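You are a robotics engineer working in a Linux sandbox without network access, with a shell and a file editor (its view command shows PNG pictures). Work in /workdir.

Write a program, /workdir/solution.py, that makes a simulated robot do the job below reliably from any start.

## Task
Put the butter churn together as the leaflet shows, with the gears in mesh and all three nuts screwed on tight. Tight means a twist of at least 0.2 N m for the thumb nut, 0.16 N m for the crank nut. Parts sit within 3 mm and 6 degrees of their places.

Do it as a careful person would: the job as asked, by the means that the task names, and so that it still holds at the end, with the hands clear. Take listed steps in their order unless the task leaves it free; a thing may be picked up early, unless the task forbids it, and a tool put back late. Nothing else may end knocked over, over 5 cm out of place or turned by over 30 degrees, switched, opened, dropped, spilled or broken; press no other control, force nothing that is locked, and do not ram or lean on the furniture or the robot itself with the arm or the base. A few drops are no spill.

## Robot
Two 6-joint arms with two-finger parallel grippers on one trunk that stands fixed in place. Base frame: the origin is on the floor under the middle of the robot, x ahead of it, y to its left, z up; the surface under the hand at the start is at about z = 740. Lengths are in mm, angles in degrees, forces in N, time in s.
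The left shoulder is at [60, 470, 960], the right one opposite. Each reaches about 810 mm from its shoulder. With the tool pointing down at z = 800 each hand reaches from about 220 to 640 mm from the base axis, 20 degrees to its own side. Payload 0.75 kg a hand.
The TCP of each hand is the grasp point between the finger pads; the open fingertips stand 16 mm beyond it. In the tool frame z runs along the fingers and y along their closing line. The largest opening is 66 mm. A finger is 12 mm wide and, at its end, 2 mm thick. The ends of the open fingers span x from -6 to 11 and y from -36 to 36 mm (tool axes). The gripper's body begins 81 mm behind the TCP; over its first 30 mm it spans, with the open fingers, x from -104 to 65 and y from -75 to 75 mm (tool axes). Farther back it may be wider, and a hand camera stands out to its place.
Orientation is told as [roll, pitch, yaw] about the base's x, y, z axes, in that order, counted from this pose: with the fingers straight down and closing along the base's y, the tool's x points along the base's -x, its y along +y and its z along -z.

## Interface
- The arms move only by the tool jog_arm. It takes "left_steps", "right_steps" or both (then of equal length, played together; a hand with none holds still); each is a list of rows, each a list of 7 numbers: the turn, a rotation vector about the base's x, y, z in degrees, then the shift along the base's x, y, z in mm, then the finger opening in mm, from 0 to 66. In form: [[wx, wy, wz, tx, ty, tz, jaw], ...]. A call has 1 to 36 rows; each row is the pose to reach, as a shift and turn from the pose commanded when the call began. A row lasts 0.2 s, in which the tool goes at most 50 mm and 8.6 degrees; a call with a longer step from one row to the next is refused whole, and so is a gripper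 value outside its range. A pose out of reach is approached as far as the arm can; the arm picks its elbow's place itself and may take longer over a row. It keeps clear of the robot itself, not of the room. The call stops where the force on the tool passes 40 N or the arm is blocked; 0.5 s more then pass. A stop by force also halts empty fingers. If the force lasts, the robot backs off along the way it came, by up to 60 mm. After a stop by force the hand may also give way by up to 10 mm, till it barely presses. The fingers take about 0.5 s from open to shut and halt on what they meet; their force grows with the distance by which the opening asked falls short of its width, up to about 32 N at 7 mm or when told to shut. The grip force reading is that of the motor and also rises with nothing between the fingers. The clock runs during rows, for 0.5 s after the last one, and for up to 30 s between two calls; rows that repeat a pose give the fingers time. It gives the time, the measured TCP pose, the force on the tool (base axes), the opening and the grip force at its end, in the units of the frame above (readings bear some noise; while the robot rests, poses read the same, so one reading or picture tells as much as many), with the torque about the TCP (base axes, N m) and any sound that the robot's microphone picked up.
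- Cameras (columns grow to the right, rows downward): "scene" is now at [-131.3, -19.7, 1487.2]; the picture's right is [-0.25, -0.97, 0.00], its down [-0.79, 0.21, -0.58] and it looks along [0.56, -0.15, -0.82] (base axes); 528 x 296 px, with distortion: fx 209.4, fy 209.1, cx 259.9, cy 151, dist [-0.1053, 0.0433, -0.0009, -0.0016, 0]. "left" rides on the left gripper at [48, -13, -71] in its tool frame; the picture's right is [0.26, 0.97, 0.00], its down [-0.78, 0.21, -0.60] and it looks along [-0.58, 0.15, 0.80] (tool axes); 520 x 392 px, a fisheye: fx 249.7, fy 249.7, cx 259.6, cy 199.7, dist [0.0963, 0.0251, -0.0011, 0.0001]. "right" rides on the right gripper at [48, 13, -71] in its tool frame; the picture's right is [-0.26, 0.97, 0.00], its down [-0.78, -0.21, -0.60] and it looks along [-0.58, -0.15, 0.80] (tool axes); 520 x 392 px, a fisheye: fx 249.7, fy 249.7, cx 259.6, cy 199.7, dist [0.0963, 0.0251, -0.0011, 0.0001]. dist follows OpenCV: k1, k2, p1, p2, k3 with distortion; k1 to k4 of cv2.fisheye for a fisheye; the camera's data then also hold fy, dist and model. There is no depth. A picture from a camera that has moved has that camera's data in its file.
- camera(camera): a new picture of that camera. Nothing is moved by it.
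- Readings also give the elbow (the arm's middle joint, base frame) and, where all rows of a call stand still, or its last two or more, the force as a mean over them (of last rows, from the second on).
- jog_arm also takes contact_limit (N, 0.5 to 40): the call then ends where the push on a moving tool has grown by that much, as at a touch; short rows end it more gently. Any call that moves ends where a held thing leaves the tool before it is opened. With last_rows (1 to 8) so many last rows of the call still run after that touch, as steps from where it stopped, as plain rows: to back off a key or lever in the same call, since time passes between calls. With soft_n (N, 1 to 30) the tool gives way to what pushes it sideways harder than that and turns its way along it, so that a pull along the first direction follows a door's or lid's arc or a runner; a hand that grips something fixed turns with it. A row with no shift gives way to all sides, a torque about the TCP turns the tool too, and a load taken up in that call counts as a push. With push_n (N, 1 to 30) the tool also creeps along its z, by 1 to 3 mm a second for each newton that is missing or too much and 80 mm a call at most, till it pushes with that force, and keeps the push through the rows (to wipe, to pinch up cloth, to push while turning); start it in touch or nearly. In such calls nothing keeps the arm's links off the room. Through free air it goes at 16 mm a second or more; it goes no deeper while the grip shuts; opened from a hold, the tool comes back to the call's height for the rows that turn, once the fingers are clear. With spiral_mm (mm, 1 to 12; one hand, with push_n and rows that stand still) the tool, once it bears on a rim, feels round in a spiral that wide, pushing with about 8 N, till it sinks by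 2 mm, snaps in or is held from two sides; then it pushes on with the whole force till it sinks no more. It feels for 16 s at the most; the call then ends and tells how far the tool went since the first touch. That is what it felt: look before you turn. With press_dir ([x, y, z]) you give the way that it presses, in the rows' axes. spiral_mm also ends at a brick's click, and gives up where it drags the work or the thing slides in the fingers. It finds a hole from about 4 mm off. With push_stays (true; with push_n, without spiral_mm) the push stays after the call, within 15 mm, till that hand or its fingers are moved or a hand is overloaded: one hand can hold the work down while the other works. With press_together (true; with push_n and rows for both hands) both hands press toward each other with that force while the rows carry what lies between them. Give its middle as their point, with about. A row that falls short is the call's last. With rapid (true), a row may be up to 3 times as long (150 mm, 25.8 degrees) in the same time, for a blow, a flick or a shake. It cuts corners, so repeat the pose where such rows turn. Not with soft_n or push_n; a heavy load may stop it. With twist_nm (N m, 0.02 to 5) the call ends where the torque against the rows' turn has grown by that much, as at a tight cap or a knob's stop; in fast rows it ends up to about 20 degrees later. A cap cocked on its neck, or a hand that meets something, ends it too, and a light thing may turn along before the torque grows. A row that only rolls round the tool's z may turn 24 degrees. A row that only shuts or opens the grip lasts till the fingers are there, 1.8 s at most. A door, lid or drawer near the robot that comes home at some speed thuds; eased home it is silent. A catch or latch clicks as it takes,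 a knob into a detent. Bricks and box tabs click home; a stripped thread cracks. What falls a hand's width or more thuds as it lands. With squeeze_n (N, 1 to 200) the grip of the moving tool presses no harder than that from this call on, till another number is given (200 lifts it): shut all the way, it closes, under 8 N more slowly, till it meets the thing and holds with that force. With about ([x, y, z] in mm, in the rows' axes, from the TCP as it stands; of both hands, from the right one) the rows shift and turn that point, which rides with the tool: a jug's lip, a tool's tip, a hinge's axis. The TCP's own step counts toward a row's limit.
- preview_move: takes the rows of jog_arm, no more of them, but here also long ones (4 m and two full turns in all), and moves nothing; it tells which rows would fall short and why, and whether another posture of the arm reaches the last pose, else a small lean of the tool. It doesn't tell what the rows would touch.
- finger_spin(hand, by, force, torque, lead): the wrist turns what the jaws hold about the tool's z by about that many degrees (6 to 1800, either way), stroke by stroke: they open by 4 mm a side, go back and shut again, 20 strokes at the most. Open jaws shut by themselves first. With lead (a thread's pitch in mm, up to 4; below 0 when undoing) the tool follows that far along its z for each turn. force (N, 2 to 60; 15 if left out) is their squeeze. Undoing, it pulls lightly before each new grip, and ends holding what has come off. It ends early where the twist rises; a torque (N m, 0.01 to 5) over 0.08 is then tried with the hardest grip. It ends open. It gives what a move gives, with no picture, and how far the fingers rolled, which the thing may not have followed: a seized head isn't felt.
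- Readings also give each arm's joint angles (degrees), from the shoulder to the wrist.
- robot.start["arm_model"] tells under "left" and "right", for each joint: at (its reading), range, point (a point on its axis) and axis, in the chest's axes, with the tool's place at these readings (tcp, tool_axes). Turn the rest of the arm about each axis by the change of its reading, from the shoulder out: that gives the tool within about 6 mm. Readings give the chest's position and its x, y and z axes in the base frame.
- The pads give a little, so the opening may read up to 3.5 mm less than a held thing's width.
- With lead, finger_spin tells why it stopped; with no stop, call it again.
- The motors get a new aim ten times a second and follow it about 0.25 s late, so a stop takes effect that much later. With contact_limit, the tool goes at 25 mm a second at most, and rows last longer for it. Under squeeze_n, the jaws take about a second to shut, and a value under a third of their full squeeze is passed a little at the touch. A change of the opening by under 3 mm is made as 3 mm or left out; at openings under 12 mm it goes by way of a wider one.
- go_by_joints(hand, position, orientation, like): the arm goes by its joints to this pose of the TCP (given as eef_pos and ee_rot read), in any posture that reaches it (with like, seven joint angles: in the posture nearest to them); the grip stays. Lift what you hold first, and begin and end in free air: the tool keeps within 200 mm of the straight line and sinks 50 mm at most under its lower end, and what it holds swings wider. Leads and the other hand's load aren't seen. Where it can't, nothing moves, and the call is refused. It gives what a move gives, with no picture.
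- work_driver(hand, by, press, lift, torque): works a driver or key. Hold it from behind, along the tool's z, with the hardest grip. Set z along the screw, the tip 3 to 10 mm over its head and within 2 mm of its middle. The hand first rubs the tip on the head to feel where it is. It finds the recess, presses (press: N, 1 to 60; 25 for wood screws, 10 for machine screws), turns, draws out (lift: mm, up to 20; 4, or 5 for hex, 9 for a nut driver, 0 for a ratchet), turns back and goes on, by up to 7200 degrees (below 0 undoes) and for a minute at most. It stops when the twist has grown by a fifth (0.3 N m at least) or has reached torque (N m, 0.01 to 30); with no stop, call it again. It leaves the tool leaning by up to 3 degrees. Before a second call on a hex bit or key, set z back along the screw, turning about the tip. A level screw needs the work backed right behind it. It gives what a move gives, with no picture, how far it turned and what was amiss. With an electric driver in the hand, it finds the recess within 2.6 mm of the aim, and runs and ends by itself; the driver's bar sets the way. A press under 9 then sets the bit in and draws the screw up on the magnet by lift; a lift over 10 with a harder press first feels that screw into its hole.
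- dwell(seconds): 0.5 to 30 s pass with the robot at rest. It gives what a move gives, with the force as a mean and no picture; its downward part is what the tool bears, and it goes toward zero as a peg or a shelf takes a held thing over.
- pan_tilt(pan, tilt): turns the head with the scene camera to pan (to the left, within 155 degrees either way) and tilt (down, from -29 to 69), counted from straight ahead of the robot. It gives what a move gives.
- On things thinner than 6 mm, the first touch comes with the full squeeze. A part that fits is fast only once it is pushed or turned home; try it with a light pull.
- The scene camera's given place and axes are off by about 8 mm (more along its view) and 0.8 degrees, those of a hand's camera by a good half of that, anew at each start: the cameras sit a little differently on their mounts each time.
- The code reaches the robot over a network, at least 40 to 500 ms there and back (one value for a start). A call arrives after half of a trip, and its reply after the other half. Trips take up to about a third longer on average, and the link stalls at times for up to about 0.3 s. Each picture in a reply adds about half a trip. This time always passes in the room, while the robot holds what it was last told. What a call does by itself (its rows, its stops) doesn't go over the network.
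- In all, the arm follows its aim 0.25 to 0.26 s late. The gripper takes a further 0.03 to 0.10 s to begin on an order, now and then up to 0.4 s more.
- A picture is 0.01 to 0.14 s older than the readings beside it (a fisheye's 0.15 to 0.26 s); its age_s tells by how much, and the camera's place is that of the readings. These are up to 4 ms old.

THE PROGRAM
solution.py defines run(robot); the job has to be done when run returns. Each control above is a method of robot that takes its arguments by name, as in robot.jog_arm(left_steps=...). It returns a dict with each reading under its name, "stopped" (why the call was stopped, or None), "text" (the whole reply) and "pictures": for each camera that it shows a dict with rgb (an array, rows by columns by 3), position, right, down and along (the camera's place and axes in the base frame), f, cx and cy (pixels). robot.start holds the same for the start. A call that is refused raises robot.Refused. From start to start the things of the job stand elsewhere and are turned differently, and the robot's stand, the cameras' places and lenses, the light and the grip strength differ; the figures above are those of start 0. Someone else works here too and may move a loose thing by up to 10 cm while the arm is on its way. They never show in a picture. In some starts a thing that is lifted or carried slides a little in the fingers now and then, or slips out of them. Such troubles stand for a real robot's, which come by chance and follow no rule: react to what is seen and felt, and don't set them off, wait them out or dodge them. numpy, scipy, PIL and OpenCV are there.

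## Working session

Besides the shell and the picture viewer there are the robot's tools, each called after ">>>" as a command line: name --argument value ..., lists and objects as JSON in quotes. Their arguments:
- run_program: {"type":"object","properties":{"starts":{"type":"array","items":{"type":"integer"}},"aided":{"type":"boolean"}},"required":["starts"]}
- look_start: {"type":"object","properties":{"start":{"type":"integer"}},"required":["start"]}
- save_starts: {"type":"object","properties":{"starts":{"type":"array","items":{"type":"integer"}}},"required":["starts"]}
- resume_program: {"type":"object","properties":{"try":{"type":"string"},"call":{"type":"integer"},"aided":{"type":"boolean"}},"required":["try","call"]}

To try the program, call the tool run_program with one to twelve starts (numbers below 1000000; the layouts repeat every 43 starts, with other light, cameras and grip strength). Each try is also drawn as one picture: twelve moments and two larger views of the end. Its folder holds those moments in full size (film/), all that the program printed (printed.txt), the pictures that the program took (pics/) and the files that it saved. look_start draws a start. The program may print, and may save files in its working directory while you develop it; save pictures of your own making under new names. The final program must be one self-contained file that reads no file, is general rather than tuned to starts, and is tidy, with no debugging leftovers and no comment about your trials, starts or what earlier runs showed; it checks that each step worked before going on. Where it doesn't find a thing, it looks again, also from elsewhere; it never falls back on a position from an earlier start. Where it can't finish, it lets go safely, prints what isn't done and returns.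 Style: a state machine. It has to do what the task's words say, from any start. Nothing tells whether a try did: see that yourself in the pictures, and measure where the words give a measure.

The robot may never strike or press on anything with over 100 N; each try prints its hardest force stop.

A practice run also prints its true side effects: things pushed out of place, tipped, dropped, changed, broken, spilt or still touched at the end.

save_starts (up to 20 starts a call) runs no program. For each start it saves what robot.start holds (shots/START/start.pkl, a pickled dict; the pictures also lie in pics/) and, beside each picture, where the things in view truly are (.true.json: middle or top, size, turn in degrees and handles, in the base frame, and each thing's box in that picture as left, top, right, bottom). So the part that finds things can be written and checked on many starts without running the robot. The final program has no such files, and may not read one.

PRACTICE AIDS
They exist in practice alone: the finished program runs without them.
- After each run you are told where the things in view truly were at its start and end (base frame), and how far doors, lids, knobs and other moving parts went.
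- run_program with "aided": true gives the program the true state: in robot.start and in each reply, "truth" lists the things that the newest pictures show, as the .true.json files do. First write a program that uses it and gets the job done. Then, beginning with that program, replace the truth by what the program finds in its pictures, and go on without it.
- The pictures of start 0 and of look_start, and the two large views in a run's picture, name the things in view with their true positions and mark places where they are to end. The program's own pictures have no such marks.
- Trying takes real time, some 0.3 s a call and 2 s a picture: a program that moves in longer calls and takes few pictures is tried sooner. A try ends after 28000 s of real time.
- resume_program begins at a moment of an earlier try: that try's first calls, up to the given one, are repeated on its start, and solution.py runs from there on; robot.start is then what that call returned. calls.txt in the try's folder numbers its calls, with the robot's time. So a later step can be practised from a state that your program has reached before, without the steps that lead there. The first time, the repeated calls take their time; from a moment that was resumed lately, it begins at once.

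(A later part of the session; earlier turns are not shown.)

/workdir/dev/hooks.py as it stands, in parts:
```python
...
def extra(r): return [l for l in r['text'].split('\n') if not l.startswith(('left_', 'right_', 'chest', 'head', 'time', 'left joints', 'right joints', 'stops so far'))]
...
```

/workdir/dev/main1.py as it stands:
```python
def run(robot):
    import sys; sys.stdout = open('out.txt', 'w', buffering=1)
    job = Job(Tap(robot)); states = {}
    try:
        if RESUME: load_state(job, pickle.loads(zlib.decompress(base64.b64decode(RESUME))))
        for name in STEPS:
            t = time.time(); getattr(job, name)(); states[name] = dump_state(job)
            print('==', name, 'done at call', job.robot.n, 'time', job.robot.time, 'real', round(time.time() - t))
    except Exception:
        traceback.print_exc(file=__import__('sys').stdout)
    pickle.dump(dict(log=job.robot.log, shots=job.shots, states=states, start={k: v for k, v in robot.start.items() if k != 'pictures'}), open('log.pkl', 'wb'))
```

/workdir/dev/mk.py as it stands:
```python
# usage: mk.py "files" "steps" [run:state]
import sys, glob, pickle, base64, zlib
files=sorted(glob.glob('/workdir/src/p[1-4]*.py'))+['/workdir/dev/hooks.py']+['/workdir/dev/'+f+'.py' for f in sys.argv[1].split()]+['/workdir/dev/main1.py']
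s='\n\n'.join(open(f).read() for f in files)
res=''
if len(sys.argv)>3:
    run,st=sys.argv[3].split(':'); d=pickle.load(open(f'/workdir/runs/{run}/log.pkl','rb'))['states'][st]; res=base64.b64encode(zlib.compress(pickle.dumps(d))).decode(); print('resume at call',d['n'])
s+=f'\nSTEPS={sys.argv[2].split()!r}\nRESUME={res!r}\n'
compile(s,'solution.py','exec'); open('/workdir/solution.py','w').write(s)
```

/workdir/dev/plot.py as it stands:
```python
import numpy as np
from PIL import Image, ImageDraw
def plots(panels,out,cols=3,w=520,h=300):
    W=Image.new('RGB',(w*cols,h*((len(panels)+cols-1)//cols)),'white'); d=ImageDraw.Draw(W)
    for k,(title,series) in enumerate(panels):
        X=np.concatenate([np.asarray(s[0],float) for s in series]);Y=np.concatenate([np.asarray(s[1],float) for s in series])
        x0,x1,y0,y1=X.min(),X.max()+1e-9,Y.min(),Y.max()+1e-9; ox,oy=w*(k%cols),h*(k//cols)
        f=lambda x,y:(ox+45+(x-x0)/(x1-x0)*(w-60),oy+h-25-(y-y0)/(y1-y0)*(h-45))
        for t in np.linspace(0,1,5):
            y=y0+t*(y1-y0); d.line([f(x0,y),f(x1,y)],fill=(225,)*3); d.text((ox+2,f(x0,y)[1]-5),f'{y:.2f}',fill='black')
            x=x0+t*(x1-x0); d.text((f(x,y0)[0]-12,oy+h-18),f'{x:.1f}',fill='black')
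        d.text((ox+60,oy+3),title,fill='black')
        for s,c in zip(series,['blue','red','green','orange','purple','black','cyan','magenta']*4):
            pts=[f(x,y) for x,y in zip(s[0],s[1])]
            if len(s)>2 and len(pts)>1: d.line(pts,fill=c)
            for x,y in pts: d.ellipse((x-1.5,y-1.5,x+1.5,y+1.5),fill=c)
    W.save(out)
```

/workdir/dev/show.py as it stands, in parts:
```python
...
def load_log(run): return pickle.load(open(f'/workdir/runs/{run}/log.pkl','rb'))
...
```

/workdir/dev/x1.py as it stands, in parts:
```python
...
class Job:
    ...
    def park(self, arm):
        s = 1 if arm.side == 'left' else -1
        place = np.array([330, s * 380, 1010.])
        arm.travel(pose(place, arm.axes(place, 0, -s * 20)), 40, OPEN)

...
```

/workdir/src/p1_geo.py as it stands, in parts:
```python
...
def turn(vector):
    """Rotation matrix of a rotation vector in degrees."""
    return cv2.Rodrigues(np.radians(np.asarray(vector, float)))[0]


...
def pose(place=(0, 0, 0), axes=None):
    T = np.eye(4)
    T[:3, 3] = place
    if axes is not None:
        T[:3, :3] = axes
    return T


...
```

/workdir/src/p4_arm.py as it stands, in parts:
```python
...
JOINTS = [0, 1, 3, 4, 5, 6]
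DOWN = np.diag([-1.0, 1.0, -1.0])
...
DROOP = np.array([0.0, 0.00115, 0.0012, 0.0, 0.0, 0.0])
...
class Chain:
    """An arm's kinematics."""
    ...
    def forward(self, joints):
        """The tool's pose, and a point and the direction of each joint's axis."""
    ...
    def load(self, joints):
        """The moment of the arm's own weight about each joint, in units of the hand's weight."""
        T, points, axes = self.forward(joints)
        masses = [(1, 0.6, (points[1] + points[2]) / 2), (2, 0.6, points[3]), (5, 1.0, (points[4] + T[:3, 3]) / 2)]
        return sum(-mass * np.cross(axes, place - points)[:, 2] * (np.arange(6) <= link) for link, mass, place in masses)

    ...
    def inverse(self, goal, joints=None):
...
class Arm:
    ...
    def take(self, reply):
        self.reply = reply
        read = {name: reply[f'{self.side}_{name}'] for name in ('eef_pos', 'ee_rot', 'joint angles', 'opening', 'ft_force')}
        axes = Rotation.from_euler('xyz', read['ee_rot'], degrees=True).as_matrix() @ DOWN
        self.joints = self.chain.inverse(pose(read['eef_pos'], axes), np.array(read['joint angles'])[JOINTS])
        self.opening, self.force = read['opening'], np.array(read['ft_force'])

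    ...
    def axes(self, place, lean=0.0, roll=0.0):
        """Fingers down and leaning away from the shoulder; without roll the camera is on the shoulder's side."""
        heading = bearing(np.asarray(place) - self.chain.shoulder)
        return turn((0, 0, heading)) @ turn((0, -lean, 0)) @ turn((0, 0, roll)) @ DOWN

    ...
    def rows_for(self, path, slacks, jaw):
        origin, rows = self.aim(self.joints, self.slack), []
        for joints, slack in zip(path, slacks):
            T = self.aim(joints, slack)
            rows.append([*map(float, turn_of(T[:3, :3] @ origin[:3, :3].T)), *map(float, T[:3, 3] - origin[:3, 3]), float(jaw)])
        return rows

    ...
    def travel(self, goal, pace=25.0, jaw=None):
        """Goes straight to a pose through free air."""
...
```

View /workdir/pics/m.png

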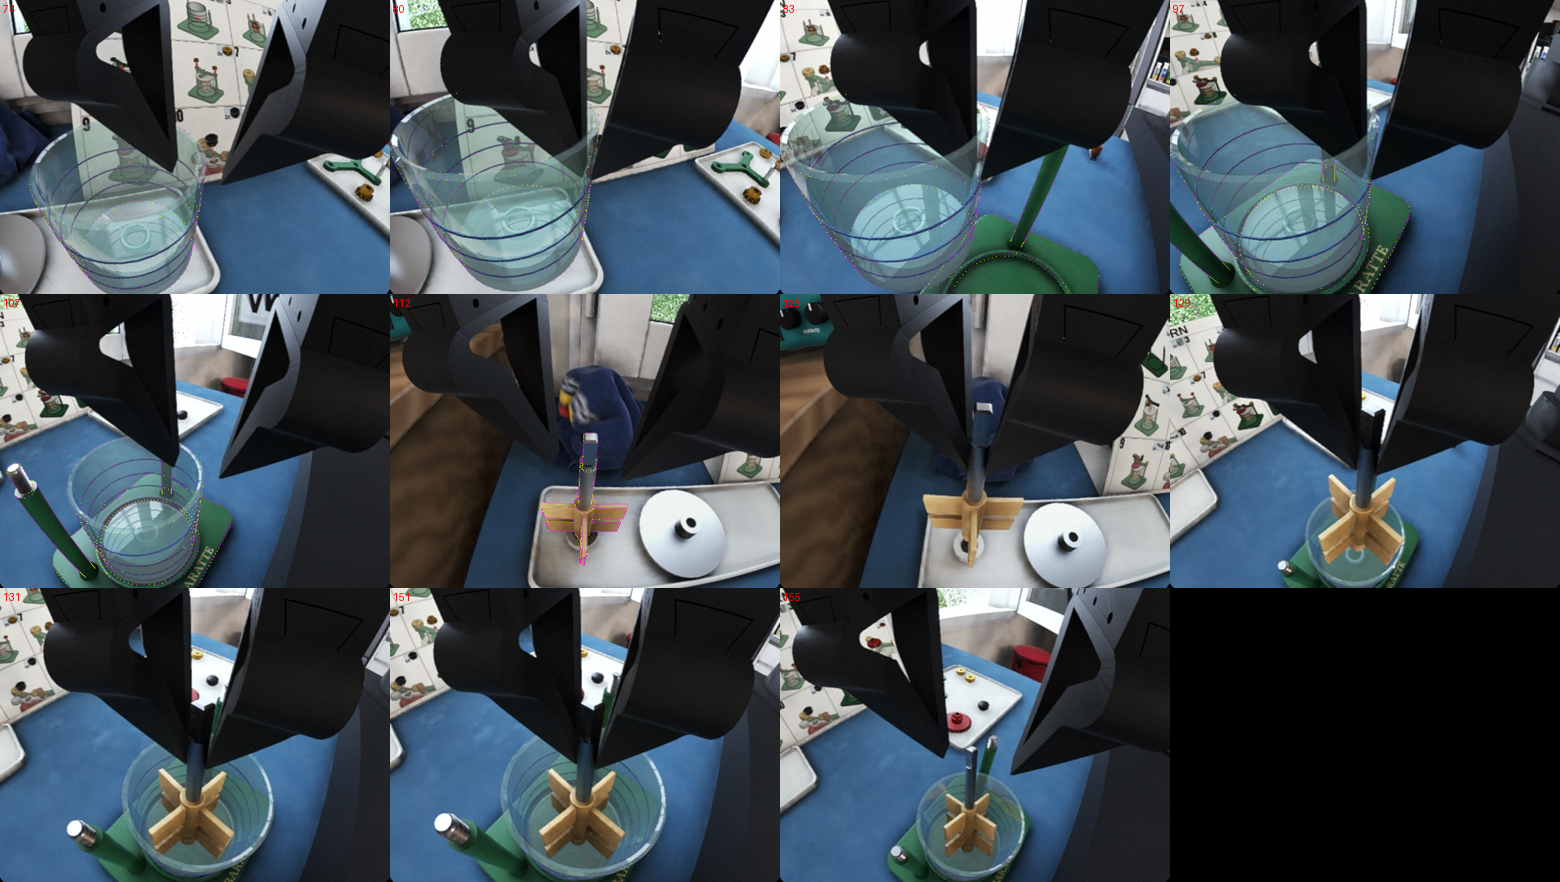

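```bash
cd /workdir/dev; cat > t_play.py <<'E'
from show import *
from plot import plots
def track(run,side):
    L=load_log(run); st=L['start']; ch=Chain(st['arm_model'][side],np.array(st['chest position']))
    def rd(r):
        T=pose(r[side+'_eef_pos'],Rotation.from_euler('xyz',r[side+'_ee_rot'],degrees=True).as_matrix()@DOWN); return T,ch.inverse(T,np.array(r[side+'_joint angles'])[JOINTS])
    T,q=rd(st); C=ch.forward(q-DROOP*ch.load(q))[0]; out=[]
    for e in L['log']:
        if e['name']!='jog_arm' or side+'_steps' not in e['kw']: continue
        r=e['kw'][side+'_steps'][-1]; C=pose(C[:3,3]+r[3:6],turn(r[:3])@C[:3,:3]); T,q=rd(e['rep']); out.append((e['n'],q,ch.inverse(C,q),ch.load(q)))
    return [np.array(x) for x in zip(*out)]
if __name__=='__main__':
    run=sys.argv[1]; L=load_log(run)
    for e in L['log']:
        if 125<=e['n']<=129: print(e['n'],e['name'],[(t['centre'],t['yaw'],t['tilt']) for t in e['rep'].get('truth',[]) if 'paddle' in t['name']])
    n,Q,C,W=track(run,'left'); pan=[]
    dq=np.diff(Q,axis=0); lag=(C-Q)[1:]
    for j in range(6):
        pan.append((f'j{j} lag vs call: up blue, down red, still green',[(n[1:][m],lag[m,j]) for m in (dq[:,j]>.12,dq[:,j]<-.12,abs(dq[:,j])<=.12)]))
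    plots(pan,'/workdir/pics/m.png')
    for k in range(1,len(n)):
        if 86<=n[k]<=96 or 114<=n[k]<=123: print(n[k],'dc',C[k]-C[k-1],'dq',Q[k]-Q[k-1],'lag',C[k]-Q[k])
E
rm -f ../pics/m*.png; python3 t_play.py 008_start0
```

```text
125 jog_arm [([590.0, 346.0, 857.0], -90.0, 0)]
126 camera [([590.0, 346.0, 857.0], -90.0, 0)]
127 jog_arm [([405.0, 143.0, 939.0], -124.0, 1)]
128 jog_arm [([289.0, -49.0, 927.0], 171.0, 4)]
129 camera [([289.0, -49.0, 927.0], 171.0, 4)]
86 dc [ 0.    3.08 -1.6   0.06 -1.67 -0.99] dq [ 0.    1.9  -1.89  0.14 -0.91 -0.75] lag [ -1.66  -0.99  -2.86   0.24   1.64 110.53]
87 dc [ 0.01  0.52  0.05 -0.29  1.17  1.  ] dq [ 0.01  0.2  -0.06 -0.69  0.57  1.08] lag [ -1.66  -0.66  -2.74   0.65   2.25 110.45]
88 dc [0.   0.38 0.03 0.38 0.21 0.04] dq [-0.01  0.22  0.09  0.62  0.08 -0.02] lag [ -1.65  -0.5   -2.81   0.41   2.37 110.51]
89 dc [ 0.    0.14  0.01 -0.31 -0.01 -0.01] dq [ 0.01  0.15 -0.08 -0.01  0.03  0.02] lag [ -1.66  -0.51  -2.71   0.11   2.33 110.48]
90 dc [-0.    0.   -0.01 -0.26  0.    0.74] dq [ 0.01  0.36  0.02 -0.09  0.51 -0.02] lag [ -1.67  -0.87  -2.74  -0.06   1.82 111.24]
91 dc [ 0.    0.01 -0.47  0.02 -0.02 -1.2 ] dq [ 0.01  0.   -0.11 -0.59  0.01  0.17] lag [ -1.67  -0.87  -3.1    0.54   1.8  109.88]
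92 dc [ 0.    0.02 -0.44  0.43  0.02  0.02] dq [-0.01  0.04 -0.76  0.54 -0.08 -0.32] lag [ -1.66  -0.89  -2.79   0.43   1.9  110.22]
93 dc [-0.   -0.    0.   -0.05  0.97  0.02] dq [ 0.01 -0.01  0.09 -0.    0.72  0.01] lag [ -1.67  -0.88  -2.87   0.38   2.15 110.23]
94 dc [-0.   -0.    0.    0.02 -0.47 -0.43] dq [ 0.01  0.02 -0.07 -0.28 -0.35 -0.06] lag [ -1.68  -0.9   -2.8    0.69   2.02 109.86]
95 dc [ 0.    0.01 -0.02 -0.01  0.03  2.04] dq [-0.01 -0.01  0.06  0.33 -0.27  1.12] lag [ -1.66  -0.88  -2.88   0.35   2.32 110.77]
96 dc [-0.   -0.01  0.02 -0.01  0.41 -2.17] dq [-0.01  0.08 -0.13 -0.11  0.37 -1.4 ] lag [ -1.66  -0.97  -2.73   0.45   2.36 110.  ]
114 dc [ 0.    0.44  0.02 -0.86 -0.74  0.29] dq [-0.05  0.65  0.01 -0.42 -0.26 -0.01] lag [ -0.98   2.38  -7.11  -0.44   3.83 112.45]
115 dc [ 0.   -0.   -0.    0.01 -0.62 -0.  ] dq [-0.05  0.01  0.04  0.03 -0.85  0.01] lag [ -0.92   2.37  -7.15  -0.46   4.06 112.43]
116 dc [ 0.    0.   -0.    0.45  0.37  0.04] dq [-0.07 -0.01  0.05  0.3   0.07  0.05] lag [ -0.86   2.38  -7.2   -0.31   4.36 112.43]
117 dc [-0.   -0.    0.01  0.   -0.01 -1.02] dq [-0.03  0.05 -0.02  0.19 -0.01 -0.72] lag [ -0.83   2.33  -7.17  -0.5    4.36 112.13]
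118 dc [ 0.    0.11 -1.47 -0.07  0.94  0.52] dq [ 0.03 -0.03 -0.59 -0.03  0.71  0.07] lag [ -0.86   2.47  -8.06  -0.54   4.58 112.59]
119 dc [-0.    0.   -0.   -0.13  0.3   0.27] dq [-0.02  0.03 -0.07  0.    0.04 -0.02] lag [ -0.84   2.45  -7.99  -0.67   4.84 112.88]
120 dc [-0.    0.   -0.   -0.09  0.35  0.25] dq [ 0.01  0.06 -0.26 -0.21  0.68  0.73] lag [ -0.85   2.39  -7.74  -0.55   4.52 112.4 ]
121 dc [ 0.    0.19  0.02 -0.01 -0.01 -0.62] dq [-0.03  0.09  0.01 -0.31  0.19 -0.04] lag [ -0.82   2.49  -7.73  -0.24   4.32 111.82]
122 dc [ 0.   -0.    0.    0.47 -0.23 -0.43] dq [ 0.    0.02 -0.01  0.18 -0.59 -0.6 ] lag [ -0.82   2.47  -7.72   0.05   4.68 111.99]
123 dc [-0.    0.   -0.    0.3   0.45  0.03] dq [ 0.01  0.03 -0.05  0.54  0.13 -0.1 ] lag [ -0.83   2.44  -7.67  -0.19   4.99 112.12]
```

View /workdir/pics/m.png

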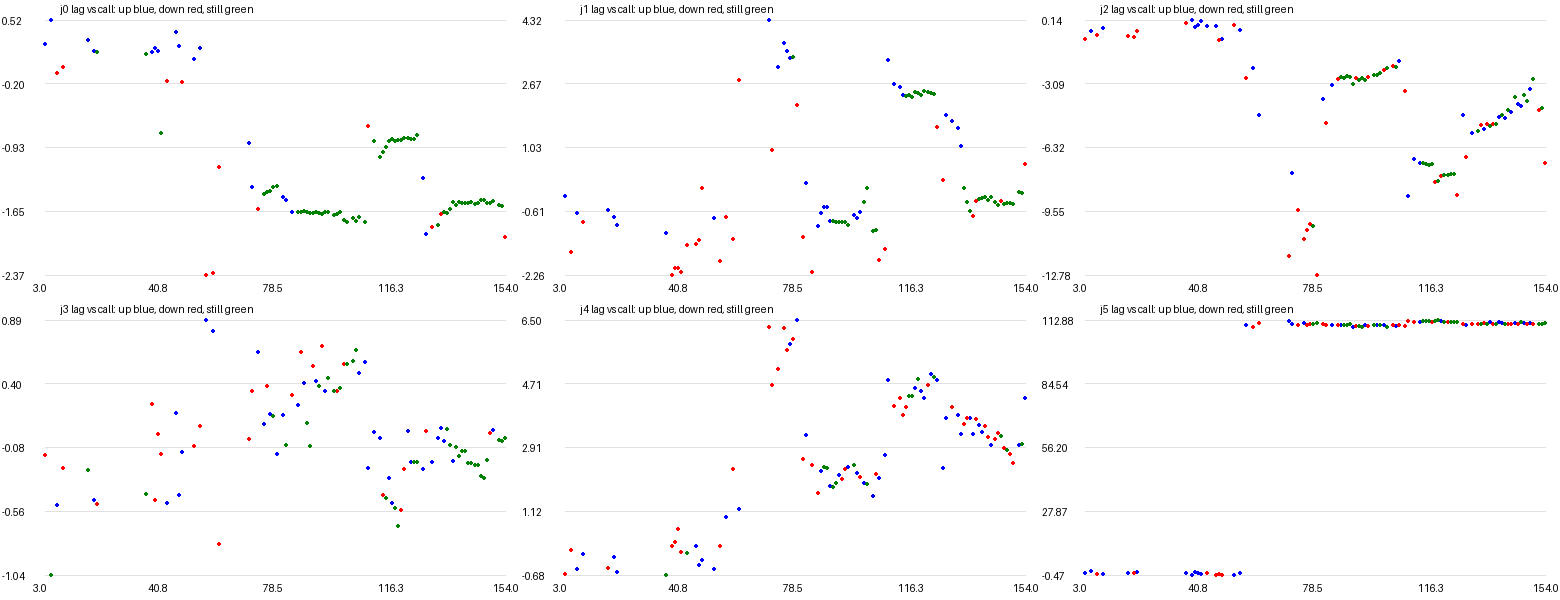

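```bash
cd /workdir/dev; python3 - <<'E'
from show import *
exec(open('hooks.py').read())
for run in ('007_start0','008_start0'):
  for e in load_log(run)['log']:
    if e['name']!='camera' and extra(e['rep']): print(run,e['n'],extra(e['rep']),e['rep'].get('left_eef_pos'),e['rep'].get('left_joint angles'))
E
cat > x3.py <<'E'
class Job(Job):
    def steps(self):
        arms = (self.left, self.right); rng = np.random.default_rng(1)
        for arm, s in zip(arms, (1, -1)):
            self.park(arm)
            place = np.array([480, s * 130, 900.]); arm.travel(pose(place, arm.axes(place, 0, 0)), 40, 20)
        def go(dc, hold):
            rows = {}
            for a in arms:
                rows[a.side + '_steps'] = a.rows_for([a.joints + dc], [a.slack], 20) * (1 + hold)
            r = self.robot.jog_arm(**rows); note('jog', dc, r)
        def note(kind, dc, r):
            for a in arms: a.take(r)
            self.trace.append((kind, dc, r['time_s'], [a.joints for a in arms]))
        self.trace = []; self.SAVED = ('trace',)
        for k in range(6): note('dwell', np.zeros(6), self.robot.dwell(seconds=0.5))
        for k in range(8): go(np.zeros(6), 1)
        for k in range(6): note('dwell', np.zeros(6), self.robot.dwell(seconds=0.5))
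        for sign in (1, 1, -1, -1, 1):
            go(sign * np.array([1, 1.5, -1.5, 1, 1, 1]), 0)
            for k in range(4): note('dwell', np.zeros(6), self.robot.dwell(seconds=0.5))
        for sign in (1, -1):
            for k in range(14):
                go(sign * np.array([1, 2, -2, 1, 1, 1]) * 0.12, 0); note('dwell', np.zeros(6), self.robot.dwell(seconds=1))
E
python3 mk.py "x1 x2 x3" "steps"
```

```text
007_start0 55 ['left hand out of reach, approached as far as the arm can: row 17 (row 17: joint 6 at its end (1 is at the shoulder); short by 1.0 mm and 7.0 degrees)'] [310.3, -35.6, 968.3] [63.3, 39.1, 0.0, 48.8, 1.0, 83.7, 175.0]
008_start0 56 ['left hand out of reach, approached as far as the arm can: row 17 (row 17: joint 6 at its end (1 is at the shoulder); short by 7.0 mm and 7.0 degrees)'] [283.5, -35.3, 960.9] [65.6, 37.1, 0.0, 53.7, 1.6, 82.2, 175.2]
```

>>> run_program --starts '[0]' --aided true

```text
start 0: the program ran to its end; ended at 147 s after 105 calls; force stops 0; side effects: none; picture: runs/009_start0/film.png
truly, at the start (base frame, mm): churn frame middle [523.0, -60.0, 814.0], turned -90.0 degrees; churn jar middle [591.0, 101.0, 796.0], turned -90.0 degrees; churn paddle middle [589.0, 348.0, 817.0], turned -90.0 degrees; churn lid middle [589.0, 234.0, 759.0], turned -90.0 degrees; churn bridge middle [578.0, -280.0, 768.0], turned -90.0 degrees; small gear middle [538.0, -212.0, 754.0], turned -90.0 degrees; large gear middle [456.0, -228.0, 760.0], turned -90.0 degrees; crank middle [263.0, -429.0, 757.0], turned 99.0 degrees; thumb nut middle [593.0, -408.0, 753.0], turned -90.0 degrees; thumb nut middle [547.0, -394.0, 753.0], turned 178.0 degrees; crank nut middle [445.0, -313.0, 755.0], turned 26.0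 degrees; enamel tray middle [518.0, -310.0, 747.0], turned -90.0 degrees; enamel tray middle [589.0, 220.0, 750.0], turned -90.0 degrees; butter churn leaflet middle [748.0, -60.0, 873.0], turned -90.0 degrees
truly, at the end (base frame, mm): churn frame middle [523.0, -60.0, 814.0], turned -90.0 degrees; churn jar middle [591.0, 101.0, 796.0], turned -90.0 degrees; churn paddle middle [589.0, 348.0, 817.0], turned -90.0 degrees; churn lid middle [589.0, 234.0, 759.0], turned -90.0 degrees; churn bridge middle [578.0, -280.0, 768.0], turned -90.0 degrees; small gear middle [538.0, -212.0, 754.0], turned -90.0 degrees; large gear middle [456.0, -228.0, 760.0], turned -90.0 degrees; crank middle [263.0, -429.0, 757.0], turned 99.0 degrees; thumb nut middle [593.0, -408.0, 753.0], turned -90.0 degrees; thumb nut middle [547.0, -394.0, 753.0], turned 178.0 degrees; crank nut middle [445.0, -313.0, 755.0], turned 26.0 degrees; enamel tray middle [589.0, 220.0, 750.0], turned -90.0 degrees; enamel tray middle [518.0, -310.0, 747.0], turned -90.0 degrees; butter churn leaflet middle [748.0, -60.0, 873.0], turned -90.0 degrees; blue t-shirt middle [769.0, 316.0, 773.0], its own corners (two of the hem, then the upper outer ends) [[704.0, 314.0, 741.0], [758.0, 310.0, 741.0], [805.0, 218.0, 741.0], [716.0, 389.0, 741.0]], the middle of its top edge [836.0, 304.0, 742.0], 18% lying open
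```

```bash
cd /workdir/dev; cat ../runs/009_start0/out.txt; rm -f ../pics/m*.png; python3 - <<'E'
from show import *
from plot import plots
tr=load_log('009_start0')['states']['steps']['keep']['trace']
t=np.array([x[2] for x in tr]); C=np.cumsum([x[1] for x in tr],0); Q=np.array([x[3] for x in tr]); Q=Q-Q[0]; jog=np.array([x[0]=='jog' for x in tr])
plots([(f'j{j}',[(t,Q[:,0,j],1),(t,Q[:,1,j],1),(t[jog],C[jog,j])]) for j in range(6)],'/workdir/pics/m.png',2,780,380)
E
```

```text
== steps done at call 105 time 147.1 real 42
```

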